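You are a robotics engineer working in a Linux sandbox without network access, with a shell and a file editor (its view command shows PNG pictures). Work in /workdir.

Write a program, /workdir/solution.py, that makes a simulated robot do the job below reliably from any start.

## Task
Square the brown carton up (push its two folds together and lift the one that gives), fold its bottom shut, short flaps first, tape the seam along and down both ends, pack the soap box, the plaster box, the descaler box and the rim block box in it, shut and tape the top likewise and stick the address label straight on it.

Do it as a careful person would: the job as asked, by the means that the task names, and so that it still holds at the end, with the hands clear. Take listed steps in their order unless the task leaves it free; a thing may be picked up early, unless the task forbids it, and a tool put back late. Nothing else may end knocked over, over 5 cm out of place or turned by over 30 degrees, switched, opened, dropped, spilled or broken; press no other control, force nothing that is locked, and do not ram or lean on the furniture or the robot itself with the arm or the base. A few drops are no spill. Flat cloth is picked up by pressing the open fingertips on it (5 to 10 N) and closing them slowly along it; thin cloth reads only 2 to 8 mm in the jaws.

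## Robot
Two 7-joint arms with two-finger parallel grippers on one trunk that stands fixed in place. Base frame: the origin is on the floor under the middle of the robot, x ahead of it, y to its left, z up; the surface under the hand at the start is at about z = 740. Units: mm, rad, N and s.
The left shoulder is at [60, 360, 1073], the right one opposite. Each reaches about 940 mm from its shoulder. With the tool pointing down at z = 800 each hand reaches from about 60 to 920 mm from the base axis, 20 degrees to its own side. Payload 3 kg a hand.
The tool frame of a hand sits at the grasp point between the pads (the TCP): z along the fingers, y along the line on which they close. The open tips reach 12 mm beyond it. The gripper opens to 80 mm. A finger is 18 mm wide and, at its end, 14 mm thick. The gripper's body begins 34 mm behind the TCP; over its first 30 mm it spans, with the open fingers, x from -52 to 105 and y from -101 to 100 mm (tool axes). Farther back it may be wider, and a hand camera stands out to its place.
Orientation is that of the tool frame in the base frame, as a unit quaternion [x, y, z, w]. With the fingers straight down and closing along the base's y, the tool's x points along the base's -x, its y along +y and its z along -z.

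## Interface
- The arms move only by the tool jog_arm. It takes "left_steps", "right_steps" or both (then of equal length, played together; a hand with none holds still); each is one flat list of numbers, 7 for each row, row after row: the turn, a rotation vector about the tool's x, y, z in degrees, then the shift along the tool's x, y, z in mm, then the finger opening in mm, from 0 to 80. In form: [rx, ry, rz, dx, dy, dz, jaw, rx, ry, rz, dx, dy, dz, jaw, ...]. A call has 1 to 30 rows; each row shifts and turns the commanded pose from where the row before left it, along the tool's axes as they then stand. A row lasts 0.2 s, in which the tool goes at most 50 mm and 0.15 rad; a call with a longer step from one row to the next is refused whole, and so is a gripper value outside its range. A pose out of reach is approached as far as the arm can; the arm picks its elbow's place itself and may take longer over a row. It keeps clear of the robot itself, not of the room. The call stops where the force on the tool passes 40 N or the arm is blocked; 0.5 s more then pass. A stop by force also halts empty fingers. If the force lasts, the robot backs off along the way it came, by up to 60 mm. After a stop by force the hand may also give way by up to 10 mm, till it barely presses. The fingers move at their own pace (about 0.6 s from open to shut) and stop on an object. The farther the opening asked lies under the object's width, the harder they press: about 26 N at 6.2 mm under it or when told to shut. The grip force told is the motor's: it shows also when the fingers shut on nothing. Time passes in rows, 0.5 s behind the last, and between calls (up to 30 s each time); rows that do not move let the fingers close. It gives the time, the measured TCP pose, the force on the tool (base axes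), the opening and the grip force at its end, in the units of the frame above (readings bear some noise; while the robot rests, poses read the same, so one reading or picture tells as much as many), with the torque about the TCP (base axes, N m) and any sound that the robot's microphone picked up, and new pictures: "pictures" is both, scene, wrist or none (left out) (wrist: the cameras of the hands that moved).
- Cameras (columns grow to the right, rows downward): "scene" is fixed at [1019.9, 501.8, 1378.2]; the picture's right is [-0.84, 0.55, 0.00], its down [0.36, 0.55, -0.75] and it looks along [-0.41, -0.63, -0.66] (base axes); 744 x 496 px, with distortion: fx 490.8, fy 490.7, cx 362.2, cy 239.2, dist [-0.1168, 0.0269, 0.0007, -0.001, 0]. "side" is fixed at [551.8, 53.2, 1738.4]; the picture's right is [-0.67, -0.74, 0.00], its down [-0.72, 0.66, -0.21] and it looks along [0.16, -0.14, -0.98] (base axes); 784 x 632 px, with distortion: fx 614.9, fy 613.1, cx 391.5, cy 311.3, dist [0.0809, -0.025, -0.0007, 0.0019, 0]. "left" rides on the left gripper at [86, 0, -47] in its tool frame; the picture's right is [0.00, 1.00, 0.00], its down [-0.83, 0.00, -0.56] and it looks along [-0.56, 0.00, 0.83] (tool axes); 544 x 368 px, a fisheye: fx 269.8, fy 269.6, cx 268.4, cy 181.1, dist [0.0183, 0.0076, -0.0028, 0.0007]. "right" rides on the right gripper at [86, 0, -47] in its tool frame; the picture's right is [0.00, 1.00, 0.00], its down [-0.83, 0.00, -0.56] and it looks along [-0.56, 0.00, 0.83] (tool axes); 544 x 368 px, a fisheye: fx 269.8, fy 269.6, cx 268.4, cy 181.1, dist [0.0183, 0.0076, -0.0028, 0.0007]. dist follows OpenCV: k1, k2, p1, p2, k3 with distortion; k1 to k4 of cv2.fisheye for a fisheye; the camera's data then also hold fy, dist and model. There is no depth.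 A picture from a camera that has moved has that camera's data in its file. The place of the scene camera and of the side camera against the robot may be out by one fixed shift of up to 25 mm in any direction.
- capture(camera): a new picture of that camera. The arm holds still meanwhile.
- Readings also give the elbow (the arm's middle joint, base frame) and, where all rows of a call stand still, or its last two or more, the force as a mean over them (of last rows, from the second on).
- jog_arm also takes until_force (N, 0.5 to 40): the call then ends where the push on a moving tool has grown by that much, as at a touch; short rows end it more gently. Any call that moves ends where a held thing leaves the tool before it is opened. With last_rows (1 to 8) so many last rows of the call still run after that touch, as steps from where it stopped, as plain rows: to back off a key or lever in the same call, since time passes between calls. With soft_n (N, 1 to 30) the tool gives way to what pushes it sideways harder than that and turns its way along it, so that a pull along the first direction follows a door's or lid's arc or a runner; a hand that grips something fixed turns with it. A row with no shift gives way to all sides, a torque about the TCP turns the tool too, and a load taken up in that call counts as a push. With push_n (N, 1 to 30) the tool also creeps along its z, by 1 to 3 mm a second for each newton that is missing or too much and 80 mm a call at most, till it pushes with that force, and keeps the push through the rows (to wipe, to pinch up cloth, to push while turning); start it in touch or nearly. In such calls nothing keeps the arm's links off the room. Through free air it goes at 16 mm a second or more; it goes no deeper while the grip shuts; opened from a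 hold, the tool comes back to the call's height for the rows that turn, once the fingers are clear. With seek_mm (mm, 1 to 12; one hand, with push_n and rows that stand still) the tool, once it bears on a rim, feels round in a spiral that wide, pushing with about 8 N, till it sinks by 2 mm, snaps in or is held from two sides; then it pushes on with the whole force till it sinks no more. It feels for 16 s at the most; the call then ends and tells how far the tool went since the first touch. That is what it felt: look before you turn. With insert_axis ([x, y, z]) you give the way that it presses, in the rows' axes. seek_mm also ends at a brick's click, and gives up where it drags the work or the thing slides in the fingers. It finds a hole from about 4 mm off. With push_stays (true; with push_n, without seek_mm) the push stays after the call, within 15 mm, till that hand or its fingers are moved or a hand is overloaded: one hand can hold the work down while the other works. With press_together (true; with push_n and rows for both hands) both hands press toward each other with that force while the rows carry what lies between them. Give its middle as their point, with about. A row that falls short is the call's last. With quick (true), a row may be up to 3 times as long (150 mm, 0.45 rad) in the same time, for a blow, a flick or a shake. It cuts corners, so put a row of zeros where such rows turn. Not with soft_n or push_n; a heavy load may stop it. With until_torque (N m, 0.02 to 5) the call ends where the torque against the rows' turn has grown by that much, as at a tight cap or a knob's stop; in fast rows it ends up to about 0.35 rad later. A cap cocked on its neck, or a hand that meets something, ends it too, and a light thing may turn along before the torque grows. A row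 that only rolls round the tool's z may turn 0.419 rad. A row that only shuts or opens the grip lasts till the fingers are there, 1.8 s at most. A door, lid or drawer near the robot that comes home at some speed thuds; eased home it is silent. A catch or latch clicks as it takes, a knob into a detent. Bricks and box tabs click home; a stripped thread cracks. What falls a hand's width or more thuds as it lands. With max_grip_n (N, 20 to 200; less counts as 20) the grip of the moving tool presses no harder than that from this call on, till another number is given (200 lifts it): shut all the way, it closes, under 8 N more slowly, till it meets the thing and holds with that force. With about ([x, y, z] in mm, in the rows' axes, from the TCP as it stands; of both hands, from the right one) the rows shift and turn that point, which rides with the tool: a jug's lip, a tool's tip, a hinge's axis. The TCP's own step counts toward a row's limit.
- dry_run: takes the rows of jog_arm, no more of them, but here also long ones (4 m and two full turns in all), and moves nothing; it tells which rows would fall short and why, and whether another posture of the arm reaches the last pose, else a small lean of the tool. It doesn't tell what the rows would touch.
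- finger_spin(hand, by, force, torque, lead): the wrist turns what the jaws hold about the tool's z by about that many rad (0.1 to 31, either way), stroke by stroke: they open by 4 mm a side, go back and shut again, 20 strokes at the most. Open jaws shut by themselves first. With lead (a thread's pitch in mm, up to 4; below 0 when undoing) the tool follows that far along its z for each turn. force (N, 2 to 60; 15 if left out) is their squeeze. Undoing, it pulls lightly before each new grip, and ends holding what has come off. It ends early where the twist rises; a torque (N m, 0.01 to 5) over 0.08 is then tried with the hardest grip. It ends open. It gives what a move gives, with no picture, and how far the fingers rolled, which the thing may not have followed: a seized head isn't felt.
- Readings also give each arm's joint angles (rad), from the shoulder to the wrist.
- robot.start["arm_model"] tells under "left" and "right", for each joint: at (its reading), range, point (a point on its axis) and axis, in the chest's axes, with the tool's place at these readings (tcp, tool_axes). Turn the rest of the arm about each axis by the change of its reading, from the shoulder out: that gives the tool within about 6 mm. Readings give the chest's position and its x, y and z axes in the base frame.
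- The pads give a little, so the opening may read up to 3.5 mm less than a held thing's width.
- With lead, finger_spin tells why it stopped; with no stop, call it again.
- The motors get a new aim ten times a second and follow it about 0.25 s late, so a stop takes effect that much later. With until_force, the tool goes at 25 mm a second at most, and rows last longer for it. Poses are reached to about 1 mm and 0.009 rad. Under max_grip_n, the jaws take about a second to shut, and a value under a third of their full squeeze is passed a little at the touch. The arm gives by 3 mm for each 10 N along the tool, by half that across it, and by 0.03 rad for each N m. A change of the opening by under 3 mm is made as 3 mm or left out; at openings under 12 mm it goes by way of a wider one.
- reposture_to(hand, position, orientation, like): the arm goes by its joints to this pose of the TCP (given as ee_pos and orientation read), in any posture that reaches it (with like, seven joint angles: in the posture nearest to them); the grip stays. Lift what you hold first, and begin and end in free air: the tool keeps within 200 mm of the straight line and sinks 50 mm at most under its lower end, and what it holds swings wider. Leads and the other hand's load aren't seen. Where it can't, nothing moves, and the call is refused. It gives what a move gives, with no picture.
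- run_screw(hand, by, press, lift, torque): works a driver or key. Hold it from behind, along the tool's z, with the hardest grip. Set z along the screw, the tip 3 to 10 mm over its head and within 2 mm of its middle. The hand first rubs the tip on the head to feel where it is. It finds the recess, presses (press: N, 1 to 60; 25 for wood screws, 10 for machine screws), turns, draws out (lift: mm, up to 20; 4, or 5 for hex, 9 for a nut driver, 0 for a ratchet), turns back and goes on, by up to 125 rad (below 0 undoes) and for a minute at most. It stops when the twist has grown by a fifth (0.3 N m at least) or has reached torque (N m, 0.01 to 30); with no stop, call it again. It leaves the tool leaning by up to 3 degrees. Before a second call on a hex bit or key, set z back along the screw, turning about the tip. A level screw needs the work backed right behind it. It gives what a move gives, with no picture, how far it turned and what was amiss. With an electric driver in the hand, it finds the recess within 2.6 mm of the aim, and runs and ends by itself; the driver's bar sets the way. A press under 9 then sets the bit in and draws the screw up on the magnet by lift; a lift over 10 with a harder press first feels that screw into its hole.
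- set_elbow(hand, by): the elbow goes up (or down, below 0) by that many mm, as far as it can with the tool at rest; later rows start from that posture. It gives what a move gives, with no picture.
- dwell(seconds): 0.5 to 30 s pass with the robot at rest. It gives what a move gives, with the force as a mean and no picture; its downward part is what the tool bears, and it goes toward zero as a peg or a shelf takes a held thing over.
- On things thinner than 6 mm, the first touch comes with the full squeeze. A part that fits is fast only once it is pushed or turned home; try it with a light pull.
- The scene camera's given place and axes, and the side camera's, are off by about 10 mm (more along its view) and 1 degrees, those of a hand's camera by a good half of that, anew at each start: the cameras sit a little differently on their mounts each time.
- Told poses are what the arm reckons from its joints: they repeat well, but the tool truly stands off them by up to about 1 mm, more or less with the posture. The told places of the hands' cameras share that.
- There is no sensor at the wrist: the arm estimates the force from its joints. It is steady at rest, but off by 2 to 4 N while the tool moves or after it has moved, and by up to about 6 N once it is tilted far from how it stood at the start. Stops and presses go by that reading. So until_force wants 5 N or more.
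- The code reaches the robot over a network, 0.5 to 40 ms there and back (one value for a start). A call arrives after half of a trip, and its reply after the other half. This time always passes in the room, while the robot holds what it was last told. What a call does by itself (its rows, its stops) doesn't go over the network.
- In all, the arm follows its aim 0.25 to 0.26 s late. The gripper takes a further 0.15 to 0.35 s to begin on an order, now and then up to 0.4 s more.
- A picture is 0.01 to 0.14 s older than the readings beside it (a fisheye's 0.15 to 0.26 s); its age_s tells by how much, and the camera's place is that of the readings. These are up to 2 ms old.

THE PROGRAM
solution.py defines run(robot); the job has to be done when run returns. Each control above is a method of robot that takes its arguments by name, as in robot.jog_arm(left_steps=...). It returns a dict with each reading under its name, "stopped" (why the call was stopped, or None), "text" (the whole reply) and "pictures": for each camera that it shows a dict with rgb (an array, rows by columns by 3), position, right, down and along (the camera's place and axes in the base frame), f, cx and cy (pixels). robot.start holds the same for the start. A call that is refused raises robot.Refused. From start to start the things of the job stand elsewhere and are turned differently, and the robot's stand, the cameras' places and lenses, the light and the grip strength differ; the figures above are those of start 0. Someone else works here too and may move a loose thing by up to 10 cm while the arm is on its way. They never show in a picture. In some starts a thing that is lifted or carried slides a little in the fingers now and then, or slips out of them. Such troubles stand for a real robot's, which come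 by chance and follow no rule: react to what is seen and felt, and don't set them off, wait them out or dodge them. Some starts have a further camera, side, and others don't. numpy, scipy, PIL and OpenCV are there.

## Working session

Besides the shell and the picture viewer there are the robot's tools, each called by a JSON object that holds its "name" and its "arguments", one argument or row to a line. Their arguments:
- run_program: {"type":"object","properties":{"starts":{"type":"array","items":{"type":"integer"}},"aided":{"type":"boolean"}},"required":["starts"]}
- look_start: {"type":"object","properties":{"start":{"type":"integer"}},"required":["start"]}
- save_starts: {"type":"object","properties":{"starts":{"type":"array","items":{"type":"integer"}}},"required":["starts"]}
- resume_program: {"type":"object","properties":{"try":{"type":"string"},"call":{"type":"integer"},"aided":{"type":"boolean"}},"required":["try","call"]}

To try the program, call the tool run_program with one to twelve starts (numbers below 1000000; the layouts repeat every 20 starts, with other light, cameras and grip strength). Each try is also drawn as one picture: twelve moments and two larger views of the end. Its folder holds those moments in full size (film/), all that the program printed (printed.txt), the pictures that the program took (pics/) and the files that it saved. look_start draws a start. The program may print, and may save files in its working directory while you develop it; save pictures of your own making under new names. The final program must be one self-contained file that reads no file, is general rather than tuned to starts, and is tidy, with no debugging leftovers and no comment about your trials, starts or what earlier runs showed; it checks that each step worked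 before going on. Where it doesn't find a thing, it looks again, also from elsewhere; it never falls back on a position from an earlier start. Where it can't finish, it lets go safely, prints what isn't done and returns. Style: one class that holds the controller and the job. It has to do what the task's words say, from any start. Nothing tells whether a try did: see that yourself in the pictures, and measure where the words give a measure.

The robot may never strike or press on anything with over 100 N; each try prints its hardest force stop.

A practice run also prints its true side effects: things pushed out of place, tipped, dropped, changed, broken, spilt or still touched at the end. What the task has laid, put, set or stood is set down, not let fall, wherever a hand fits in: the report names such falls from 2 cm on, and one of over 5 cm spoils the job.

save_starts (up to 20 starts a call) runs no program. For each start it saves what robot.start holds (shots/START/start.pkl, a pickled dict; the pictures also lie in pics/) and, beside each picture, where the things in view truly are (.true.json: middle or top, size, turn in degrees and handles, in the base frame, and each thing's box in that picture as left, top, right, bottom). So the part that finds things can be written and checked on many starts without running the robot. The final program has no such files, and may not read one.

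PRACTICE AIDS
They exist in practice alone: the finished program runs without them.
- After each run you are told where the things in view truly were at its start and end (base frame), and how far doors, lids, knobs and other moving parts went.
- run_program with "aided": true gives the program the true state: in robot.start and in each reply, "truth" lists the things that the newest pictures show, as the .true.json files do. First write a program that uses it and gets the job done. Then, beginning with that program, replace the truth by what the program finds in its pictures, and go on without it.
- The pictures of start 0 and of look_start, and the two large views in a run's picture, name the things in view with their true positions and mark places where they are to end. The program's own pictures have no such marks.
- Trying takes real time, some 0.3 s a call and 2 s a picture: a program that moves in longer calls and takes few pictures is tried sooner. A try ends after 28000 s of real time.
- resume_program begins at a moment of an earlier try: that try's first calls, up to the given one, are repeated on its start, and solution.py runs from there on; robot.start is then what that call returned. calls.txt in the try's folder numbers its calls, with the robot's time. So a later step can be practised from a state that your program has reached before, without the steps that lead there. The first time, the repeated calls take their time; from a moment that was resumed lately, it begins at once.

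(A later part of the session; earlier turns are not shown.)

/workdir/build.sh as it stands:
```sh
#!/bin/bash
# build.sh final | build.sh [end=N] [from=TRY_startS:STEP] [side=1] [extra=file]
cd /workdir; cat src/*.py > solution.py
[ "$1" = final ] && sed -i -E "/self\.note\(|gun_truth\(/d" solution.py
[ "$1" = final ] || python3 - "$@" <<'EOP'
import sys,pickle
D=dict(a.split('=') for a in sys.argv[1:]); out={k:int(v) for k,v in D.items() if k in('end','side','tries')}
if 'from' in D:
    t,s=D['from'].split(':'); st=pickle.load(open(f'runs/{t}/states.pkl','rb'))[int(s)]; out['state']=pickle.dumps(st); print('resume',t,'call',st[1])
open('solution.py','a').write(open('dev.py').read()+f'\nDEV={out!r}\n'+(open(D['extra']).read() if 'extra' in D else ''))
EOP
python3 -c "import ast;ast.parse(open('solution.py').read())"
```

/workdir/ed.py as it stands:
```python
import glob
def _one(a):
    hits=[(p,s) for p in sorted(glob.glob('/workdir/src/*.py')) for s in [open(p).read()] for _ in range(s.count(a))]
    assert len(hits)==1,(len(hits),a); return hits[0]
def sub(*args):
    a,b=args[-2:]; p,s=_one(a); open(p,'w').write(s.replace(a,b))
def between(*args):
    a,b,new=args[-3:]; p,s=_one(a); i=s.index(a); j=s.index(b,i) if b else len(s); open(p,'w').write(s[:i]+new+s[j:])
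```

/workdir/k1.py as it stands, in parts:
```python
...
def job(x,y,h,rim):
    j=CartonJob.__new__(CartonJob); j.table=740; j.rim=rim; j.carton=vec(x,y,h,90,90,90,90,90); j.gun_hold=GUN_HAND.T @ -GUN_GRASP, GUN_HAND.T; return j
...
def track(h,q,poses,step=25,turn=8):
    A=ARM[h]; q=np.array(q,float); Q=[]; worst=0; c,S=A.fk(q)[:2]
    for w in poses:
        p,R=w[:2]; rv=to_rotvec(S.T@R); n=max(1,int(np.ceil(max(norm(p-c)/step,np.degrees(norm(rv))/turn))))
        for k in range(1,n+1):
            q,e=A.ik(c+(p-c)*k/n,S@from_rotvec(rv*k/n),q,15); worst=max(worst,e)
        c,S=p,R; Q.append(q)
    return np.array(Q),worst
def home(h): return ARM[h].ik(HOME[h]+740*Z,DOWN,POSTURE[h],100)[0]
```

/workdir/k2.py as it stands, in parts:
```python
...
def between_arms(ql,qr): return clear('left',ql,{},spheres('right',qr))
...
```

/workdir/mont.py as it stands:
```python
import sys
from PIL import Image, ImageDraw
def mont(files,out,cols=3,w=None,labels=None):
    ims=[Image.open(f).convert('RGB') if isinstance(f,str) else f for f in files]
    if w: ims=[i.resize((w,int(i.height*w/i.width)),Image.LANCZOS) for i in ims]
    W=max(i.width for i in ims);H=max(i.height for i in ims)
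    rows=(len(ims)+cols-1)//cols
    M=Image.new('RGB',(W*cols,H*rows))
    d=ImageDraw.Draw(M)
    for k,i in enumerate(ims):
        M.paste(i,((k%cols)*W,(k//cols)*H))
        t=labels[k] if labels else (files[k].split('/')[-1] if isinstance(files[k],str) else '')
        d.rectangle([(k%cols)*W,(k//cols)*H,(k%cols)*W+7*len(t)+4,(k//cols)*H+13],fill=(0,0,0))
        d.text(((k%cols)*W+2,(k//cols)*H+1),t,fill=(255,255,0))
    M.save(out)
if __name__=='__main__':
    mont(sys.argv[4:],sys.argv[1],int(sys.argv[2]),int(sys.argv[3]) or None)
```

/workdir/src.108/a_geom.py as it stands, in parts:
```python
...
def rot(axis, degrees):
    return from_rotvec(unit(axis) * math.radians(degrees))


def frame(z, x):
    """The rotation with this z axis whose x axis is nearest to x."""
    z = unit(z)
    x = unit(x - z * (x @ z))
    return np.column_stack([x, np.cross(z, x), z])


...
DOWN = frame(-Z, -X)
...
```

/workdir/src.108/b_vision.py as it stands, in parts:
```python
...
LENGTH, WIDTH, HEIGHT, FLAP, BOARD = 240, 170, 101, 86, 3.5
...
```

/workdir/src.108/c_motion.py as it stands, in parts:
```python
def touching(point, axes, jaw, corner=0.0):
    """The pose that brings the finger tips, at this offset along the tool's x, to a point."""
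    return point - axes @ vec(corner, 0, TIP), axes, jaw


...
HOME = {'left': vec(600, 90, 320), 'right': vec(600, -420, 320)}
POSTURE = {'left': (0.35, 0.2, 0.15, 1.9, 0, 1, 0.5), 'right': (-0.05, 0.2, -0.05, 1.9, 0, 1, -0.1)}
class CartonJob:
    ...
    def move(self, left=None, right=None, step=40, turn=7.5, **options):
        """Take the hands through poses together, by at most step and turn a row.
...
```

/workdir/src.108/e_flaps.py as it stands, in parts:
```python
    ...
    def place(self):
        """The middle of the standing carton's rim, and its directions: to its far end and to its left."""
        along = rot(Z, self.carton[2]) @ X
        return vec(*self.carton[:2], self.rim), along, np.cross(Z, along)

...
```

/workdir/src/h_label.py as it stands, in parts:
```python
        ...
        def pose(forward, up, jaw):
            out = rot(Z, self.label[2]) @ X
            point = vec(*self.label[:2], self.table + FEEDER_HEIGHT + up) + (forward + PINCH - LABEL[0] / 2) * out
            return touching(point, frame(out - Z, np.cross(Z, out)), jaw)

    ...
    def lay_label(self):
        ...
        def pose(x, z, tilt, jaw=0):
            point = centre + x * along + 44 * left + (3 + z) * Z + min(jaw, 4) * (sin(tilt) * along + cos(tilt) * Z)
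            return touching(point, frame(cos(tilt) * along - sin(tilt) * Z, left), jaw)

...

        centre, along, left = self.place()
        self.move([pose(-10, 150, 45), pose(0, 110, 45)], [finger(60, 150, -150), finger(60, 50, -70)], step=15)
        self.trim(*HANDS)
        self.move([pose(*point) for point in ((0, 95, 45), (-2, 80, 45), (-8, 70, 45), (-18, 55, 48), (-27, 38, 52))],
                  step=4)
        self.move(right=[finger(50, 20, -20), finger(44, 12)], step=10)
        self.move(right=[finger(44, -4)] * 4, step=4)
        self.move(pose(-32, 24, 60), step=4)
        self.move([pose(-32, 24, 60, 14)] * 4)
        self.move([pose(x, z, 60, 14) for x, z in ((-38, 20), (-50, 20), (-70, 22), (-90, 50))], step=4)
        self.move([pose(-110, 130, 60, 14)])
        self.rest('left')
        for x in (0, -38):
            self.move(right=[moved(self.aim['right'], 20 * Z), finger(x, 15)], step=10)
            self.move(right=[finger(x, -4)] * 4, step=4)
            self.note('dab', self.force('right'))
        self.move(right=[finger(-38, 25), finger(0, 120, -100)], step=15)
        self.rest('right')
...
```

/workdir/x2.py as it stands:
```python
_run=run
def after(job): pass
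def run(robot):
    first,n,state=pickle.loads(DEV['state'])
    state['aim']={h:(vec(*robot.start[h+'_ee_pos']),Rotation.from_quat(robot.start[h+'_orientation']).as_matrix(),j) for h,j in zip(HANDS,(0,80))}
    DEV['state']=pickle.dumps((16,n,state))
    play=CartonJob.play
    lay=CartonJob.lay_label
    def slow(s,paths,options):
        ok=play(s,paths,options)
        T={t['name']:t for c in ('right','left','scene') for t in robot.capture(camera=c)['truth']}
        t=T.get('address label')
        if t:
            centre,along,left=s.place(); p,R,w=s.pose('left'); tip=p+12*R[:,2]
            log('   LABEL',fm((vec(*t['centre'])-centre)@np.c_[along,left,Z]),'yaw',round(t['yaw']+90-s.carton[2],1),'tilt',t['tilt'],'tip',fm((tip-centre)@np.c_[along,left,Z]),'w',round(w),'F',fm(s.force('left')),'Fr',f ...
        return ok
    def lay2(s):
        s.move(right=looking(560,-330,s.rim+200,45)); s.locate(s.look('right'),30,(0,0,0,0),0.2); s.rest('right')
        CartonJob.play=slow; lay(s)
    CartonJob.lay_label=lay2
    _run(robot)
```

{"name": "resume_program", "arguments": {
  "try": "108_start301",
  "call": 439,
  "aided": true
}}

```text
start 301: the program ran to its end; ended at 1038 s after 76 calls; force stops 0; side effects: none; picture: runs/112_start301/film.png
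truly, at the start (base frame, mm): brown carton middle [718.0, -209.0, 742.0], turned -72.0 degrees; soap box middle [816.0, 4.0, 755.0], turned -110.0 degrees; brown carton inside top [675.0, -223.0, 828.0], turned -72.0 degrees; plaster box middle [777.0, 166.0, 753.0], turned -106.0 degrees; descaler box middle [682.0, 33.0, 757.0], turned -87.0 degrees; rim block box middle [655.0, 186.0, 756.0], turned -81.0 degrees; address label middle [916.0, 106.0, 815.0], turned -103.0 degrees; brown carton left bottom flap middle [621.0, -203.0, 749.0], turned to 0.0 degrees (shut 90.0, open 0.0); brown carton front bottom flap middle [628.0, -238.0, 742.0], turned to 0.0 degrees (shut 90.0, open 0.0); brown carton left wall middle [707.0, -176.0, 749.0], turned to 2.0 degrees (shut 90.0, open 0.0); brown carton back bottom flap middle [679.0, -400.0, 752.0], turned to 0.0 degrees (shut 90.0, open 0.0); brown carton right bottom flap middle [693.0, -432.0, 745.0], turned to -0.0 degrees (shut 90.0, open 0.0); brown carton back wall middle [769.0, -371.0, 752.0], turned to 178.0 degrees (shut 90.0, open 0.0); brown carton left top flap middle [793.0, -149.0, 749.0], turned to 0.0 degrees (shut 90.0, open 0.0); label feeder middle [942.0, 100.0, 777.0], turned -103.0 degrees; brown carton front top flap middle [807.0, -181.0, 742.0], turned to 0.0 degrees (shut 90.0, open 0.0)
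truly, at the end (base frame, mm): brown carton middle [708.0, -102.0, 792.0], turned -21.0 degrees; soap box middle [666.0, -207.0, 818.0], turned -111.0 degrees; brown carton inside top [677.0, -183.0, 748.0], turned -21.0 degrees; plaster box middle [665.0, -205.0, 790.0], turned -113.0 degrees; descaler box middle [665.0, -206.0, 760.0], turned -111.0 degrees; rim block box middle [747.0, -239.0, 763.0], turned -111.0 degrees; address label middle [693.0, -138.0, 845.0], turned -111.0 degrees; brown carton back top flap middle [663.0, -224.0, 843.0], turned to 90.2 degrees (shut 90.0, open 0.0); brown carton back wall middle [647.0, -264.0, 792.0], turned to 90.7 degrees (shut 90.0, open 0.0); brown carton left top flap middle [604.0, -154.0, 839.0], turned to 90.0 degrees (shut 90.0, open 0.0); brown carton front top flap middle [692.0, -142.0, 843.0], turned to 90.3 degrees (shut 90.0, open 0.0); brown carton right top flap middle [751.0, -212.0, 839.0], turned to 90.0 degrees (shut 90.0, open 0.0); brown carton left wall middle [564.0, -139.0, 792.0], turned to 89.3 degrees (shut 90.0, open 0.0); brown carton back bottom flap middle [663.0, -224.0, 742.0], turned to 90.0 degrees (shut 90.0, open 0.0); brown carton right wall middle [791.0, -227.0, 792.0], turned to 89.3 degrees (shut 90.0, open 0.0); red tape gun middle [793.0, -582.0, 769.0], turned 9.0 degrees
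truly, parts that move: brown carton left bottom flap turns from 90 (shut) to 0 (open) degrees: 0 at the start, 0 to 124.5 on the way, 89.7 at the end; brown carton front bottom flap turns from 90 (shut) to 0 (open) degrees: 0 at the start, -0.1 to 90.3 on the way, 90 at the end; brown carton left wall turns from 90 (shut) to 0 (open) degrees: 2 at the start, 2 to 126.6 on the way, 89.3 at the end; brown carton back bottom flap turns from 90 (shut) to 0 (open) degrees: 0 at the start, -0.1 to 90.3 on the way, 90 at the end; brown carton right bottom flap turns from 90 (shut) to 0 (open) degrees: -0 at the start, -0 to 140 on the way, 89.7 at the end; brown carton back wall turns from 90 (shut) to 0 (open) degrees: 178 at the start, 53.4 to 178 on the way, 90.7 at the end; brown carton left top flap turns from 90 (shut) to 0 (open) degrees: 0 at the start, 0 to 137.5 on the way, 90 at the end; brown carton front top flap turns from 90 (shut) to 0 (open) degrees: 0 at the start, -1.6 to 90.3 on the way, 90.3 at the end
```

```bash
cd /workdir; grep -E "LABEL|FIT|NOTE|FAIL|==" runs/112_start301/log.txt | cut -c1-140; ls runs/112_start301/pics | tail -50 | tr '\n' ' '
```

```text
== 16 stick the label on
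  FIT1 locate:848 brown 675.6,-180.9,-21.4,91.0,90.0,90.0,90.0,90.0 q0.93 from 680,-183,-19,90,90,90,90,90 TR kB90 lB90 fT90 kT90 lT90 rT90 
   LABEL 22,45,78 yaw 0.4 tilt 55 tip -1,44,112 w 0 F -1,1,1 Fr 2,-2,3
   LABEL 11,46,28 yaw -0.6 tilt 25 tip -27,45,41 w 0 F 1,1,0 Fr 3,-3,2
   LABEL 11,46,28 yaw -0.6 tilt 25 tip -27,45,41 w 0 F -0,2,0 Fr 3,-2,1
   LABEL 10,46,28 yaw -0.6 tilt 31 tip -27,45,41 w 0 F 0,1,-1 Fr 0,-2,10
   LABEL 9,47,20 yaw -0.6 tilt 3 tip -31,45,27 w 0 F 6,0,-1 Fr -1,-2,11
   LABEL 7,47,21 yaw 0.4 tilt 10 tip -29,44,29 w 14 F 2,0,-1 Fr 2,0,11
   LABEL 1,46,4 yaw 0.4 tilt 4 tip -87,45,55 w 14 F -2,1,0 Fr 2,0,11
   LABEL 1,46,4 yaw 0.4 tilt 4 tip -108,45,135 w 14 F 1,1,0 Fr 2,-0,10
   LABEL 1,46,4 yaw 0.4 tilt 4 tip -170,225,206 w 80 F -1,1,-1 Fr 1,0,11
   LABEL 1,46,3 yaw 0.4 tilt 0 tip -170,225,206 w 80 F -1,0,-1 Fr 2,-2,2
   LABEL 1,46,3 yaw 0.4 tilt 0 tip -170,225,206 w 80 F -1,0,-1 Fr 0,-2,12
  NOTE dab 0.5,-2.5,11.6
   LABEL 1,46,3 yaw 0.4 tilt 0 tip -170,225,206 w 80 F -1,1,-0 Fr 5,-2,1
   LABEL 1,46,3 yaw 0.4 tilt 0 tip -170,225,206 w 80 F -0,1,-1 Fr 3,-3,14
  NOTE dab 2.6,-2.7,13.5
   LABEL 1,46,3 yaw 0.4 tilt 0 tip -170,225,206 w 80 F -1,1,-0 Fr 2,-1,0
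   LABEL 1,46,3 yaw 0.4 tilt 0 tip -170,225,206 w 80 F 0,0,-0 Fr 3,-2,-0
   LABEL 1,46,3 yaw 0.4 tilt 0 tip -35,44,99 w 80 F -1,1,0 Fr 2,-3,-1
   LABEL 1,46,3 yaw 0.4 tilt 0 tip -35,44,99 w 80 F -1,2,0 Fr 2,-3,-1
  FIT2 lay_label:1523 white 693.4,-138.1,-21.3 q0.95 from 692,-140,-21 address label=693,-138,845/-111.0 
   LABEL 1,46,3 yaw 0.4 tilt 0 tip -169,225,206 w 80 F -1,-1,-1 Fr 2,-1,-2
== done; resume step 17 at call 460
542_left.json 542_left.png 543_scene.json 543_scene.png 545_right.json 545_right.png 546_left.json 546_left.png 547_scene.json 547_scene.png 549_right.json 549_right.png 550_left.json 550_left.png 551_scene.json 551_scene.png 553_right.json 553_right.png 554_left.json 554_left.png 555_scene.json 555_scene.png 557_right.json 557_right.png 558_left.json 558_left.png 559_scene.json 559_scene.png 561_right.json 561_right.png 562_left.json 562_left.png 563_scene.json 563_scene.png 564_left.json 564_left.png 565_right.json 565_right.png 566_left.json 566_left.png 567_scene.json 567_scene.png 569_right.json 569_right.png 570_left.json 570_left.png 571_scene.json 571_scene.png 572_scene.json 572_scene.png 
```

```bash
cd /workdir/runs/112_start301/pics; ls | grep png | sed -n '1,60p' | tr '\n' ' '; cd /workdir; grep -E "^\[" runs/112_start301/log.txt | cut -c1-90 | sed -n '4,12p'
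```

```text
496_left.png 498_right.png 501_right.png 502_left.png 503_scene.png 505_right.png 506_left.png 507_scene.png 509_right.png 510_left.png 511_scene.png 513_right.png 514_left.png 515_scene.png 517_right.png 518_left.png 519_scene.png 521_right.png 522_left.png 523_scene.png 525_right.png 526_left.png 527_scene.png 529_right.png 530_left.png 531_scene.png 533_right.png 534_left.png 535_scene.png 537_right.png 538_left.png 539_scene.png 541_right.png 542_left.png 543_scene.png 545_right.png 546_left.png 547_scene.png 549_right.png 550_left.png 551_scene.png 553_right.png 554_left.png 555_scene.png 557_right.png 558_left.png 559_scene.png 561_right.png 562_left.png 563_scene.png 564_left.png 565_right.png 566_left.png 567_scene.png 569_right.png 570_left.png 571_scene.png 572_scene.png [443] 992s slow:1675 |l 682,-137,963 F-1,1,1 w0 q0.7,0.7,-0.1,1.6,-0.9,0.2,-0.4 |r 752,-26
[444] 997s slow:1675 |l 660,-127,892 F1,1,0 w0 q0.7,0.7,-0.1,1.6,-0.9,0.2,-0.5 TR fB90 kB9
[445] 1000s slow:1675 |r 776,-164,874 F3,-2,1 w80 q0.0,0.8,0.2,1.5,0.7,0.8,1.2 TR fB90 lB9
[446] 1002s slow:1675 |r 776,-162,863 F0,-2,10 w80 q0.0,0.8,0.2,1.5,0.7,0.8,1.2 TR fB90 lB
[447] 1004s slow:1675 |l 658,-126,879 F6,0,-1 w0 q0.6,0.8,0.1,1.6,-0.7,0.3,-0.7 TR fB90 lB
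[448] 1005s slow:1675 |l 659,-127,881 F2,0,-1 w14 q0.6,0.8,0.1,1.6,-0.7,0.3,-0.7 TR fB90 l
[449] 1010s slow:1675 |l 605,-105,908 F-2,1,0 w14 q0.6,0.6,0.1,1.9,-0.8,0.3,-0.6 TR fB90 k
[450] 1011s slow:1675 |l 586,-98,987 F1,1,0 w14 q0.5,0.4,0.2,1.9,-0.6,0.4,-0.7 TR fB90 kB9
[451] 1015s slow:1675 |l 599,91,1060 F-1,1,-1 w80 q0.4,0.2,0.0,1.9,-0.0,1.1,0.5 TR fB90 kB
```

```bash
cd /workdir; P=runs/112_start301/pics; python3 mont.py v/a.png 3 520 $P/505_right.png $P/513_right.png $P/517_right.png $P/521_right.png $P/519_scene.png $P/525_right.png
```

```text
(no output)
```

View /workdir/v/a.png

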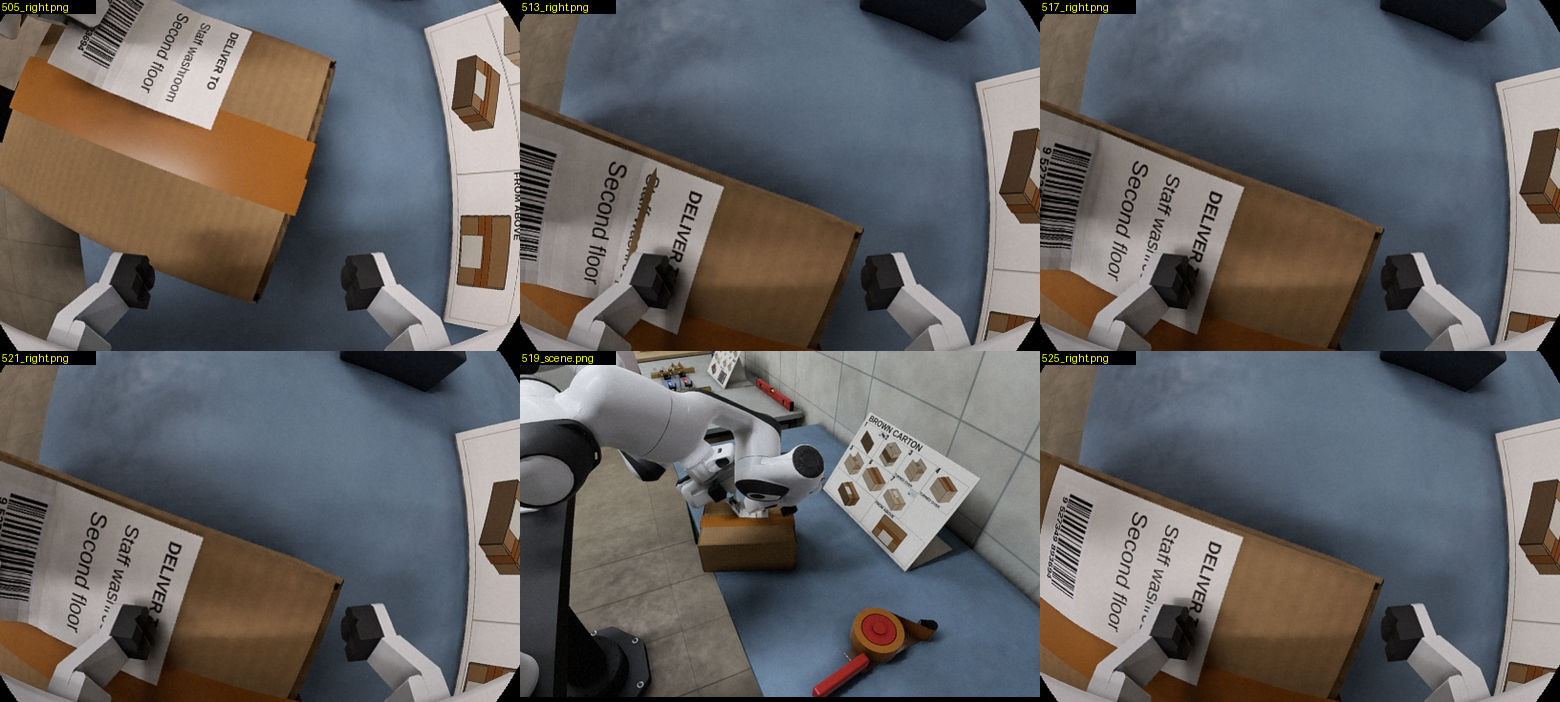

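```bash
cd /workdir; python3 - <<'EOF'
from ed import *
sub('''        self.move(pose(-32, 24, 60), step=4)
        self.move([pose(-32, 24, 60, 14)] * 4)
''','''        self.move([pose(-30, 24, 60)] + [pose(-30, 24, 60, 14)] * 4, step=4)
''')
EOF
./build.sh from=108_start300:16 extra=x2.py
```

```text
resume 108_start300 call 590
```

{"name": "resume_program", "arguments": {
  "try": "108_start300",
  "call": 590,
  "aided": true
}}

```text
start 300: the program ran to its end; ended at 1380 s after 72 calls; force stops 1, the hardest at 55 N; side effects: none; picture: runs/113_start300/film.png
truly, at the start (base frame, mm): brown carton middle [680.0, -180.0, 742.0], turned -81.0 degrees; soap box middle [728.0, 57.0, 755.0], turned -89.0 degrees; brown carton inside top [636.0, -187.0, 828.0], turned -81.0 degrees; plaster box middle [777.0, 214.0, 753.0], turned -114.0 degrees; descaler box middle [619.0, 26.0, 757.0], turned -101.0 degrees; rim block box middle [644.0, 204.0, 756.0], turned -86.0 degrees; address label middle [892.0, 103.0, 815.0], turned -102.0 degrees; brown carton back bottom flap middle [614.0, -363.0, 752.0], turned to 0.0 degrees (shut 90.0, open 0.0); brown carton back wall middle [707.0, -348.0, 752.0], turned to 178.0 degrees (shut 90.0, open 0.0); brown carton front bottom flap middle [588.0, -195.0, 742.0], turned to 0.0 degrees (shut 90.0, open 0.0); brown carton left bottom flap middle [586.0, -160.0, 749.0], turned to 0.0 degrees (shut 90.0, open 0.0); brown carton left wall middle [675.0, -146.0, 749.0], turned to 2.0 degrees (shut 90.0, open 0.0); brown carton back top flap middle [800.0, -333.0, 752.0], turned to 0.0 degrees (shut 90.0, open 0.0); brown carton front top flap middle [773.0, -166.0, 742.0], turned to 0.0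 degrees (shut 90.0, open 0.0); brown carton left top flap middle [763.0, -131.0, 749.0], turned to 0.0 degrees (shut 90.0, open 0.0); red tape gun middle [784.0, -586.0, 769.0], turned 10.0 degrees
truly, at the end (base frame, mm): brown carton middle [700.0, -100.0, 792.0], turned -19.0 degrees; soap box middle [666.0, -207.0, 818.0], turned -109.0 degrees; brown carton inside top [671.0, -182.0, 748.0], turned -19.0 degrees; plaster box middle [665.0, -208.0, 790.0], turned -110.0 degrees; descaler box middle [664.0, -209.0, 760.0], turned -109.0 degrees; rim block box middle [742.0, -236.0, 763.0], turned -110.0 degrees; address label middle [690.0, -140.0, 845.0], turned -110.0 degrees; brown carton back top flap middle [661.0, -225.0, 843.0], turned to 90.2 degrees (shut 90.0, open 0.0); brown carton back wall middle [647.0, -266.0, 792.0], turned to 91.8 degrees (shut 90.0, open 0.0); brown carton front top flap middle [686.0, -141.0, 843.0], turned to 90.2 degrees (shut 90.0, open 0.0); brown carton left top flap middle [600.0, -156.0, 839.0], turned to 90.0 degrees (shut 90.0, open 0.0); brown carton right top flap middle [747.0, -210.0, 839.0], turned to 90.0 degrees (shut 90.0, open 0.0); brown carton left wall middle [558.0, -142.0, 792.0], turned to 88.2 degrees (shut 90.0, open 0.0); brown carton back bottom flap middle [661.0, -225.0, 742.0], turned to 90.0 degrees (shut 90.0, open 0.0); brown carton right wall middle [788.0, -224.0, 792.0], turned to 88.2 degrees (shut 90.0, open 0.0); red tape gun middle [795.0, -582.0, 769.0], turned 10.0 degrees
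truly, parts that move: brown carton back bottom flap turns from 90 (shut) to 0 (open) degrees: 0 at the start, -1.2 to 90.3 on the way, 90 at the end; brown carton back wall turns from 90 (shut) to 0 (open) degrees: 178 at the start, 53.4 to 178 on the way, 91.8 at the end; brown carton front bottom flap turns from 90 (shut) to 0 (open) degrees: 0 at the start, -0.6 to 90.3 on the way, 90 at the end; brown carton left bottom flap turns from 90 (shut) to 0 (open) degrees: 0 at the start, 0 to 130 on the way, 89.7 at the end; brown carton left wall turns from 90 (shut) to 0 (open) degrees: 2 at the start, 2 to 126.6 on the way, 88.2 at the end; brown carton back top flap turns from 90 (shut) to 0 (open) degrees: 0 at the start, -1.4 to 90.3 on the way, 90.2 at the end; brown carton front top flap turns from 90 (shut) to 0 (open) degrees: 0 at the start, -1.5 to 90.3 on the way, 90.2 at the end; brown carton left top flap turns from 90 (shut) to 0 (open) degrees: 0 at the start, 0 to 137 on the way, 90 at the end
```

```bash
cd /workdir; grep -E "LABEL|FIT|NOTE|FAIL|==" runs/113_start300/log.txt | cut -c1-140 | head -14; ./build.sh from=095_start209:16 extra=x2.py
```

```text
== 16 stick the label on
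  FIT1 locate:848 brown 674.3,-182.1,-19.6,91.8,90.0,90.0,90.0,90.0 q0.92 from 680,-183,-19,90,90,90,90,90 TR fB90 kB90 lB90 fT90 kT90 lT90 
   LABEL 22,45,78 yaw 0.6 tilt 55 tip -1,44,112 w 0 F 1,3,4 Fr -1,0,0
   LABEL 11,45,28 yaw -0.4 tilt 25 tip -26,45,41 w 0 F 0,0,2 Fr -1,1,-0
   LABEL 11,45,28 yaw -0.4 tilt 26 tip -27,44,41 w 0 F 1,0,2 Fr -1,-2,-0
   LABEL 10,45,28 yaw -0.4 tilt 33 tip -26,44,40 w 0 F 3,2,1 Fr -3,-1,7
   LABEL 8,45,21 yaw -0.4 tilt 10 tip -26,44,29 w 14 F 0,1,2 Fr -2,-1,6
   LABEL 1,45,4 yaw -0.4 tilt 5 tip -87,45,55 w 14 F 1,1,4 Fr -2,-1,6
   LABEL 1,45,4 yaw -0.4 tilt 5 tip -107,44,135 w 14 F 1,-0,1 Fr -1,-1,6
   LABEL 1,45,4 yaw -0.4 tilt 5 tip -161,231,206 w 80 F 0,-1,1 Fr -2,-2,7
   LABEL 1,45,3 yaw -0.4 tilt 0 tip -161,231,206 w 80 F 0,-1,2 Fr -0,0,-0
   LABEL 1,45,3 yaw -0.4 tilt 0 tip -161,231,206 w 80 F 0,-1,1 Fr -1,0,6
  NOTE dab -1.4,0.1,6.1
   LABEL 1,45,3 yaw -0.4 tilt 0 tip -161,231,206 w 80 F 0,-1,2 Fr 0,-0,-1
resume 095_start209 call 415
```

{"name": "resume_program", "arguments": {
  "try": "095_start209",
  "call": 415,
  "aided": true
}}

```text
start 209: the program ran to its end; ended at 950 s after 72 calls; force stops 0; side effects: none; picture: runs/114_start209/film.png
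truly, at the start (base frame, mm): brown carton middle [760.0, -165.0, 742.0], turned -90.0 degrees; soap box middle [770.0, 40.0, 755.0], turned -87.0 degrees; brown carton inside top [715.0, -165.0, 828.0], turned -90.0 degrees; plaster box middle [770.0, 165.0, 753.0], turned -94.0 degrees; descaler box middle [675.0, 40.0, 757.0], turned -92.0 degrees; rim block box middle [675.0, 165.0, 756.0], turned -85.0 degrees; address label middle [895.0, 70.0, 815.0], turned -90.0 degrees; brown carton back bottom flap middle [666.0, -335.0, 752.0], turned to 0.0 degrees (shut 90.0, open 0.0); brown carton right bottom flap middle [670.0, -370.0, 745.0], turned to -0.0 degrees (shut 90.0, open 0.0); brown carton front bottom flap middle [666.0, -165.0, 742.0], turned to 0.0 degrees (shut 90.0, open 0.0); brown carton left bottom flap middle [670.0, -130.0, 749.0], turned to 0.0 degrees (shut 90.0, open 0.0); brown carton back wall middle [760.0, -335.0, 752.0], turned to 178.0 degrees (shut 90.0, open 0.0); brown carton right wall middle [760.0, -370.0, 745.0], turned to 2.0 degrees (shut 90.0, open 0.0); brown carton left wall middle [760.0, -130.0, 749.0], turned to 2.0 degrees (shut 90.0, open 0.0); brown carton back top flap middle [854.0, -335.0, 752.0], turned to 0.0 degrees (shut 90.0, open 0.0); brown carton right top flap middle [850.0, -370.0, 745.0], turned to -0.0 degrees (shut 90.0, open 0.0)
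truly, at the end (base frame, mm): brown carton middle [707.0, -100.0, 792.0], turned -20.0 degrees; address label middle [699.0, -141.0, 845.0], turned -109.0 degrees; brown carton back top flap middle [665.0, -224.0, 843.0], turned to 90.2 degrees (shut 90.0, open 0.0); brown carton back wall middle [650.0, -264.0, 792.0], turned to 90.6 degrees (shut 90.0, open 0.0); brown carton front top flap middle [693.0, -141.0, 843.0], turned to 90.2 degrees (shut 90.0, open 0.0); brown carton left top flap middle [605.0, -155.0, 839.0], turned to 90.0 degrees (shut 90.0, open 0.0); brown carton right top flap middle [753.0, -209.0, 839.0], turned to 90.0 degrees (shut 90.0, open 0.0); brown carton left wall middle [564.0, -141.0, 792.0], turned to 89.4 degrees (shut 90.0, open 0.0); brown carton right wall middle [793.0, -223.0, 792.0], turned to 89.4 degrees (shut 90.0, open 0.0); red tape gun middle [794.0, -590.0, 769.0], turned 9.0 degrees; label feeder middle [922.0, 70.0, 777.0], turned -90.0 degrees
truly, parts that move: brown carton back bottom flap turns from 90 (shut) to 0 (open) degrees: 0 at the start, 0 to 90 on the way, 90 at the end; brown carton right bottom flap turns from 90 (shut) to 0 (open) degrees: -0 at the start, -0 to -0 on the way, -0 at the end; brown carton front bottom flap turns from 90 (shut) to 0 (open) degrees: 0 at the start, 0 to 90 on the way, 90 at the end; brown carton left bottom flap turns from 90 (shut) to 0 (open) degrees: 0 at the start, 0 to 0 on the way, 0 at the end; brown carton back wall turns from 90 (shut) to 0 (open) degrees: 178 at the start, 90.6 to 178 on the way, 90.6 at the end; brown carton right wall turns from 90 (shut) to 0 (open) degrees: 2 at the start, 2 to 89.4 on the way, 89.4 at the end; brown carton left wall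 turns from 90 (shut) to 0 (open) degrees: 2 at the start, 2 to 89.4 on the way, 89.4 at the end; brown carton back top flap turns from 90 (shut) to 0 (open) degrees: 0 at the start, 0 to 90.2 on the way, 90.2 at the end
```

```bash
cd /workdir; grep -E "LABEL|FIT|NOTE|FAIL|==" runs/114_start209/log.txt | cut -c1-140 | head -16
```

```text
== 16 stick the label on
  FIT1 locate:848 brown 681.2,-181.3,-19.7,90.7,90.0,90.0,90.0,90.0 q0.94 from 680,-183,-19,90,90,90,90,90 TR fB90 fT90 kT90 lT90 rT90 kW91 
   LABEL 26,42,76 yaw 0.7 tilt 55 tip 0,44,113 w 0 F -2,0,1 Fr -2,-2,2
   LABEL 13,43,26 yaw 0.7 tilt 23 tip -27,44,41 w 0 F -4,1,-1 Fr -2,-2,2
   LABEL 13,43,26 yaw 0.7 tilt 23 tip -27,44,41 w 0 F -3,-1,-0 Fr -2,-0,-1
   LABEL 13,43,26 yaw 0.7 tilt 26 tip -27,44,41 w 0 F -3,-1,-0 Fr -4,-2,6
   LABEL 11,43,18 yaw 0.7 tilt 1 tip -27,45,28 w 14 F -1,-0,2 Fr -5,-1,6
   LABEL 3,44,3 yaw 0.7 tilt 1 tip -88,44,54 w 14 F 1,-0,1 Fr -5,-1,6
   LABEL 3,44,3 yaw 0.7 tilt 1 tip -108,45,135 w 14 F -0,-0,-0 Fr -4,-1,6
   LABEL 3,44,3 yaw 0.7 tilt 1 tip -169,228,207 w 80 F -2,-2,-1 Fr -5,-2,6
   LABEL 3,44,3 yaw 0.7 tilt 0 tip -169,228,206 w 80 F -1,-2,-1 Fr -1,-1,-1
   LABEL 3,44,3 yaw 0.7 tilt 0 tip -169,228,206 w 80 F -1,-2,-1 Fr -3,-3,5
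  NOTE dab -3.0,-2.6,5.0
   LABEL 3,44,3 yaw 0.7 tilt 0 tip -169,228,206 w 80 F -1,-0,0 Fr -0,-4,0
   LABEL 3,44,3 yaw 0.7 tilt 0 tip -169,228,206 w 80 F -1,0,0 Fr -1,-1,9
  NOTE dab -1.1,-1.4,8.6
```

```bash
cd /workdir; cat > k4.py <<'EOF'
from k2 import *
L,R_=ARM['left'],ARM['right']
ql=V(0.7,0.641,0.161,1.728,-0.346,0.611,-0.803); qr=V(0.197,0.78,0.04,1.428,-0.195,0.761,-0.894)
def pose(j,end, inward, up, side):
    centre, along, left = j.place()
    lean, jaw = rot(left, -12), 80 if end < 0 else 66
    point = centre + end * (LENGTH / 2 - inward) * along + (up - 4) * Z + end * (jaw / 2 + 14) * lean @ along + end*(26+side)*left
    return touching(point, rot(along,end*side)@lean @ frame(-Z, -end * left), jaw)
for rim,c in ((842,(675,-180,-18)),(926,(691,-177,-20))):
    j=job(*c,rim)
    for side in (0,4,6,8):
        pts=((-20,55),(38,27.5),(46,3.5),(39,-26))
        QL,e1=track('left',ql,[pose(j,-1,*p,side) for p in pts]); QR,e2=track('right',qr,[pose(j,1,*p,side) for p in pts])
        print(rim,side,round(e1+e2),[between_arms(a,b) for a,b in zip(QL,QR)],QL[-1],QR[-1])
EOF
python3 k4.py; grep -n "fold_short" runs/110_start303/log.txt | cut -c1-230 | head -12
```

```text
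842 0 0 [(64, 'l7-oelbow'), (-3, 'l7-ostrip'), (-8, 'l7-ostrip'), (5, 'l7-ostrip')] [ 0.72  0.77  0.13  1.69 -0.37  0.54 -0.77] [ 0.21  0.87  0.03  1.42 -0.21  0.68 -0.88]
842 4 0 [(79, 'l7-ostrip'), (4, 'l7-ostrip'), (-1, 'l7-ostrip'), (11, 'l7-ostrip')] [ 0.68  0.77  0.16  1.71 -0.33  0.47 -0.81] [ 0.18  0.86  0.07  1.45 -0.17  0.62 -0.91]
842 6 0 [(85, 'l7-ostrip'), (9, 'l7-ostrip'), (3, 'l7-ostrip'), (16, 'l7-ostrip')] [ 0.66  0.77  0.18  1.72 -0.3   0.44 -0.84] [ 0.16  0.86  0.08  1.47 -0.14  0.59 -0.93]
842 8 0 [(92, 'l7-ostrip'), (15, 'l7-ostrip'), (5, 'l7-ostrip'), (20, 'l7-ostrip')] [ 0.64  0.77  0.2   1.73 -0.28  0.41 -0.86] [ 0.14  0.86  0.1   1.48 -0.12  0.56 -0.95]
926 0 0 [(55, 'l7-ostrip'), (-20, 'l7-ostrip'), (-27, 'l7-ostrip'), (-12, 'l7-ostrip')] [ 0.66  0.63  0.18  1.69 -0.32  0.67 -0.89] [ 0.21  0.79  0.04  1.34 -0.19  0.85 -0.88]
926 4 0 [(67, 'l7-ostrip'), (-10, 'l7-ostrip'), (-16, 'l7-ostrip'), (-3, 'l7-ostrip')] [ 0.62  0.63  0.21  1.71 -0.26  0.61 -0.93] [ 0.17  0.77  0.07  1.37 -0.15  0.79 -0.9 ]
926 6 0 [(73, 'l7-ostrip'), (-3, 'l7-ostrip'), (-8, 'l7-ostrip'), (3, 'l7-ostrip')] [ 0.6   0.62  0.23  1.72 -0.24  0.58 -0.95] [ 0.16  0.77  0.09  1.39 -0.12  0.75 -0.92]
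926 8 0 [(80, 'l7-ostrip'), (5, 'l7-ostrip'), (-2, 'l7-ostrip'), (10, 'l7-ostrip')] [ 0.58  0.63  0.25  1.74 -0.21  0.56 -0.97] [ 0.14  0.76  0.1   1.41 -0.1   0.72 -0.93]
64:[53] 103s fold_short_flaps:907 |l 697,14,1096 F1,2,-1 w80 q-0.2,0.7,0.7,1.3,0.3,1.2,-0.8 |r 685,-365,1097 F-0,-2,-3 w80 q-0.7,0.2,0.6,1.9,0.7,1.0,-0.1 TR fB0 kB0 lB0 rB0 fT1 kT-1 kW97 lW83 rW83 fw=730,-99,876/161/90 c=692.0,-17
65:[54] 104s fold_short_flaps:909 |l 697,14,1096 F1,2,-1 w80 q-0.2,0.7,0.7,1.3,0.3,1.2,-0.8 |r 685,-365,1097 F-0,-2,-3 w80 q-0.7,0.2,0.6,1.9,0.7,1.0,-0.1 TR fB0 kB0 lB0 rB0 fT1 kT-1 kW97 lW83 rW83 fw=730,-99,876/161/90 c=692.0,-17
67:[55] 108s fold_short_flaps:911 |l 494,-149,1048 F1,1,-1 w80 q0.3,0.4,0.7,1.8,-0.4,0.9,-0.7 |r 866,-203,1049 F-1,-1,-1 w66 q0.0,1.0,0.5,0.7,-0.5,1.3,-1.0 TR fB0 kB0 lB0 rB0 fT1 kT-1 lT0 rT1 kW97 lW83 rW83 fw=730,-99,876/161/90 c
68:[56] 109s fold_short_flaps:913 |l 494,-149,1048 F0,2,-1 w80 q0.3,0.4,0.7,1.8,-0.4,0.9,-0.7 |r 866,-203,1049 F-1,-1,-2 w66 q0.0,1.0,0.5,0.7,-0.5,1.3,-1.0 TR fB0 kB0 lB0 rB0 lT0 rT1 kW97 lW83 rW83 fw=730,-99,876/161/90 c=692.0,-1
70:[57] 111s fold_short_flaps:914 |l 496,-142,978 F-1,1,-0 w80 q0.3,0.4,0.6,1.9,-0.5,0.8,-0.7 |r 866,-209,1012 F1,1,16 w65 q-0.0,1.0,0.5,0.8,-0.5,1.2,-0.9 TR fB0 kB0 lB-0 rB0 lT0 rT1 kW97 lW83 rW83 fw=729,-100,876/161/90 c=691.5,-
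71:[58] 115s fold_short_flaps:915 |l 554,-161,901 F2,-1,6 w80 q0.4,0.7,0.5,1.6,-0.6,0.8,-0.7 |r 817,-193,921 F0,-2,2 w66 q-0.1,0.8,0.5,1.3,-0.6,0.9,-0.7 TR fB0 kB0 lB124 rB141 lT0 rT1 kW91 lW89 rW89 fw=726,-98,876/161/90 c=697.0,-
72:[59] 119s fold_short_flaps:917 |l 506,-145,1048 F-0,-1,-1 w80 q0.3,0.4,0.7,1.8,-0.4,0.9,-0.8 |r 854,-206,1048 F0,0,-0 w66 q-0.0,0.9,0.5,0.9,-0.5,1.3,-0.9 TR fB0 kB0 lB63 rB87 lT0 rT1 kW92 lW88 rW88 fw=721,-99,876/159/90 c=687.0
73:[60] 119s fold_short_flaps:920 |l 506,-145,1048 F-0,-1,-1 w80 q0.3,0.4,0.7,1.8,-0.4,0.9,-0.8 |r 854,-206,1048 F0,0,-0 w66 q-0.0,0.9,0.5,0.9,-0.5,1.3,-0.9 TR fB0 kB0 lB63 rB87 lT0 rT1 kW92 lW88 rW88 fw=721,-99,876/159/90 c=687.0
```

```bash
cd /workdir; grep -h "fold_short_flaps:915\|fold_short_flaps:9[01][0-9].*lT1[0-9][0-9]" runs/09[16]*/log.txt | grep -oE "\|l .* TR" | sed -E 's/F-?[0-9]+,-?[0-9]+,-?[0-9]+ //g' | head -20; cat >> k4.py <<'EOF'
print()
for rim,c in ((842,(675,-180,-18)),(926,(691,-177,-20))):
  j=job(*c,rim); centre,along,left=j.place()
  first=((centre + 180 * left - 60 * along + 170 * Z, rot(along, -40) @ frame(-Z, left - along), 80),(centre - 180 * left + 60 * along + 170 * Z, rot(along, 40) @ frame(-Z, -along), 80))
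  for like in (POSTURE['right'],(-0.4,0.25,0.3,1.9,0,1,-0.1),(-0.6,0.3,0.55,1.9,-0.2,1,0),(-0.8,0.3,0.75,1.9,-0.2,1,0)):
    q0=R_.ik(HOME['right']+740*Z,DOWN,like,100)[0]
    for side in (0,6):
        pts=((-20,110),(-20,55),(38,27.5),(46,3.5),(39,-26))
        QL,e1=track('left',home('left'),[first[0]]+[pose(j,-1,*p,side) for p in pts]); QR,e2=track('right',q0,[first[1]]+[pose(j,1,*p,side) for p in pts])
        print(rim,q0[:3],side,round(e1+e2),[between_arms(a,b)[0] for a,b in zip(QL,QR)],QL[-1],QR[-1])
EOF
python3 k4.py | tail -16
```

```text
|l 540,-163,816 w80 q0.7,0.8,0.1,1.7,-0.4,0.5,-0.8 |r 803,-197,837 w66 q0.1,0.9,0.2,1.4,-0.3,0.7,-0.8 TR
|l 538,-161,817 w80 q0.7,0.8,0.1,1.7,-0.4,0.5,-0.8 |r 802,-194,836 w66 q0.1,0.9,0.2,1.4,-0.4,0.7,-0.8 TR
|l 540,-162,817 w80 q0.7,0.8,0.1,1.7,-0.4,0.5,-0.8 |r 804,-195,836 w66 q0.1,0.9,0.2,1.4,-0.4,0.7,-0.8 TR
|l 540,-160,817 w80 q0.7,0.8,0.1,1.7,-0.4,0.5,-0.8 |r 802,-193,836 w66 q0.1,0.9,0.2,1.4,-0.4,0.7,-0.8 TR
|l 541,-165,818 w80 q0.7,0.8,0.1,1.7,-0.4,0.5,-0.8 |r 803,-196,836 w66 q0.1,0.9,0.2,1.4,-0.4,0.7,-0.8 TR
|l 539,-164,817 w80 q0.7,0.8,0.1,1.7,-0.4,0.5,-0.8 |r 803,-196,836 w66 q0.1,0.9,0.2,1.4,-0.4,0.7,-0.8 TR
|l 541,-160,817 w80 q0.7,0.8,0.1,1.7,-0.4,0.5,-0.8 |r 803,-195,836 w66 q0.1,0.9,0.2,1.4,-0.4,0.7,-0.8 ! hardest press of base, trunk or arm so far: 45 N TR
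|l 543,-165,817 w80 q0.7,0.8,0.1,1.7,-0.4,0.5,-0.8 |r 806,-196,838 w66 q0.1,0.9,0.2,1.4,-0.4,0.7,-0.8 TR
|l 541,-166,818 w80 q0.7,0.8,0.1,1.7,-0.4,0.5,-0.8 |r 805,-194,837 w66 q0.1,0.9,0.2,1.4,-0.4,0.7,-0.8 TR
|l 542,-159,818 w80 q0.7,0.8,0.1,1.7,-0.4,0.5,-0.8 |r 804,-196,836 w66 q0.1,0.9,0.2,1.4,-0.4,0.7,-0.8 TR
842 [-0.06 -0.   -0.06] 0 0 [329, 54, 58, -4, -10, 4] [ 0.68  0.77  0.17  1.68 -0.42  0.55 -0.74] [ 0.27  0.87 -0.04  1.43 -0.12  0.67 -0.92]
842 [-0.06 -0.   -0.06] 6 0 [329, 69, 78, 5, -1, 12] [ 0.66  0.77  0.19  1.72 -0.31  0.45 -0.83] [ 0.24  0.86 -0.01  1.47 -0.02  0.58 -1.  ]
842 [-0.42 -0.    0.3 ] 0 0 [329, 72, 79, 4, -2, 11] [ 0.68  0.77  0.17  1.68 -0.42  0.55 -0.74] [ 0.07  0.88  0.21  1.41 -0.41  0.71 -0.77]
842 [-0.42 -0.    0.3 ] 6 0 [329, 89, 97, 18, 6, 21] [ 0.66  0.77  0.19  1.72 -0.31  0.45 -0.83] [ 0.04  0.87  0.23  1.46 -0.33  0.61 -0.83]
842 [-0.71 -0.    0.6 ] 0 0 [329, 84, 92, 15, 6, 20] [ 0.68  0.77  0.17  1.68 -0.42  0.55 -0.74] [-0.07  0.92  0.39  1.4  -0.61  0.76 -0.68]
842 [-0.71 -0.    0.6 ] 6 0 [329, 98, 105, 26, 15, 28] [ 0.66  0.77  0.19  1.72 -0.31  0.45 -0.83] [-0.1   0.91  0.41  1.45 -0.54  0.65 -0.72]
842 [-0.92 -0.    0.81] 0 0 [329, 91, 99, 22, 10, 24] [ 0.68  0.77  0.17  1.68 -0.42  0.55 -0.74] [-0.14  0.95  0.51  1.39 -0.73  0.8  -0.63]
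842 [-0.92 -0.    0.81] 6 0 [329, 102, 110, 32, 22, 35] [ 0.66  0.77  0.19  1.72 -0.31  0.45 -0.83] [-0.18  0.95  0.52  1.44 -0.67  0.69 -0.66]
926 [-0.06 -0.   -0.06] 0 2 [329, 40, 51, -23, -30, -15] [ 0.58  0.64  0.27  1.68 -0.4   0.68 -0.84] [ 0.26  0.79 -0.04  1.34 -0.11  0.84 -0.92]
926 [-0.06 -0.   -0.06] 6 0 [329, 59, 68, -8, -14, -2] [ 0.55  0.63  0.29  1.72 -0.29  0.59 -0.92] [ 0.22  0.77  0.    1.39 -0.04  0.75 -0.96]
926 [-0.42 -0.    0.3 ] 0 2 [329, 47, 63, -12, -18, -5] [ 0.58  0.64  0.27  1.68 -0.4   0.68 -0.84] [ 0.09  0.8   0.2   1.33 -0.34  0.87 -0.81]
926 [-0.42 -0.    0.3 ] 6 0 [329, 76, 86, 12, 2, 16] [ 0.55  0.63  0.29  1.72 -0.29  0.59 -0.92] [ 0.01  0.79  0.29  1.38 -0.32  0.78 -0.82]
926 [-0.71 -0.    0.6 ] 0 2 [329, 52, 71, -2, -8, 4] [ 0.58  0.64  0.27  1.68 -0.4   0.68 -0.84] [-0.02  0.82  0.36  1.32 -0.48  0.9  -0.74]
926 [-0.71 -0.    0.6 ] 6 0 [329, 78, 93, 20, 12, 25] [ 0.55  0.63  0.29  1.72 -0.29  0.59 -0.92] [-0.14  0.84  0.49  1.37 -0.52  0.82 -0.72]
926 [-0.92 -0.    0.81] 0 3 [329, 56, 76, 4, -1, 10] [ 0.58  0.64  0.27  1.68 -0.4   0.68 -0.84] [-0.08  0.85  0.45  1.31 -0.56  0.92 -0.7 ]
926 [-0.92 -0.    0.81] 6 0 [329, 79, 95, 26, 18, 30] [ 0.55  0.63  0.29  1.72 -0.29  0.59 -0.92] [-0.22  0.88  0.61  1.36 -0.64  0.85 -0.67]
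```

```bash
cd /workdir; cat runs/108_start303/printed.txt; sed -n '482,520p' runs/108_start303/calls.txt | tr '\n' ';'; ls runs/108_start303/pics | grep png | tail -12 | tr '\n' ' '
```

```text
Trouble: the tape does not cover the seam and both ends
Trouble: the tape does not cover the seam and both ends
Trouble: a pose was out of reach
Trouble: a pose was out of reach
Trouble: a pose was out of reach
Not done: fold the short top flaps, fold the long top flaps, tape the top, put the tape gun back, peel the label, stick the label on
482 1073.1 s jog_arm;483 1073.8 s jog_arm;484 1077.3 s jog_arm;485 1078.1 s jog_arm;486 1079.8 s jog_arm;487 1082.5 s jog_arm;488 1083.6 s jog_arm;489 1084.7 s jog_arm;490 1085.4 s jog_arm;491 1088.4 s jog_arm;492 1090.1 s jog_arm;493 1090.8 s jog_arm;494 1091.7 s jog_arm;495 1092.5 s jog_arm;496 1093.6 s jog_arm;497 1094.3 s jog_arm;498 1095.1 s jog_arm;499 1095.8 s jog_arm;500 1096.5 s jog_arm;501 1097.6 s jog_arm;502 1098.4 s jog_arm;503 1099.1 s jog_arm;502_left.png 510_right.png 517_left.png 517_right.png 525_left.png 525_right.png 537_left.png 537_right.png 540_left.png 540_right.png 542_left.png 542_right.png 
```

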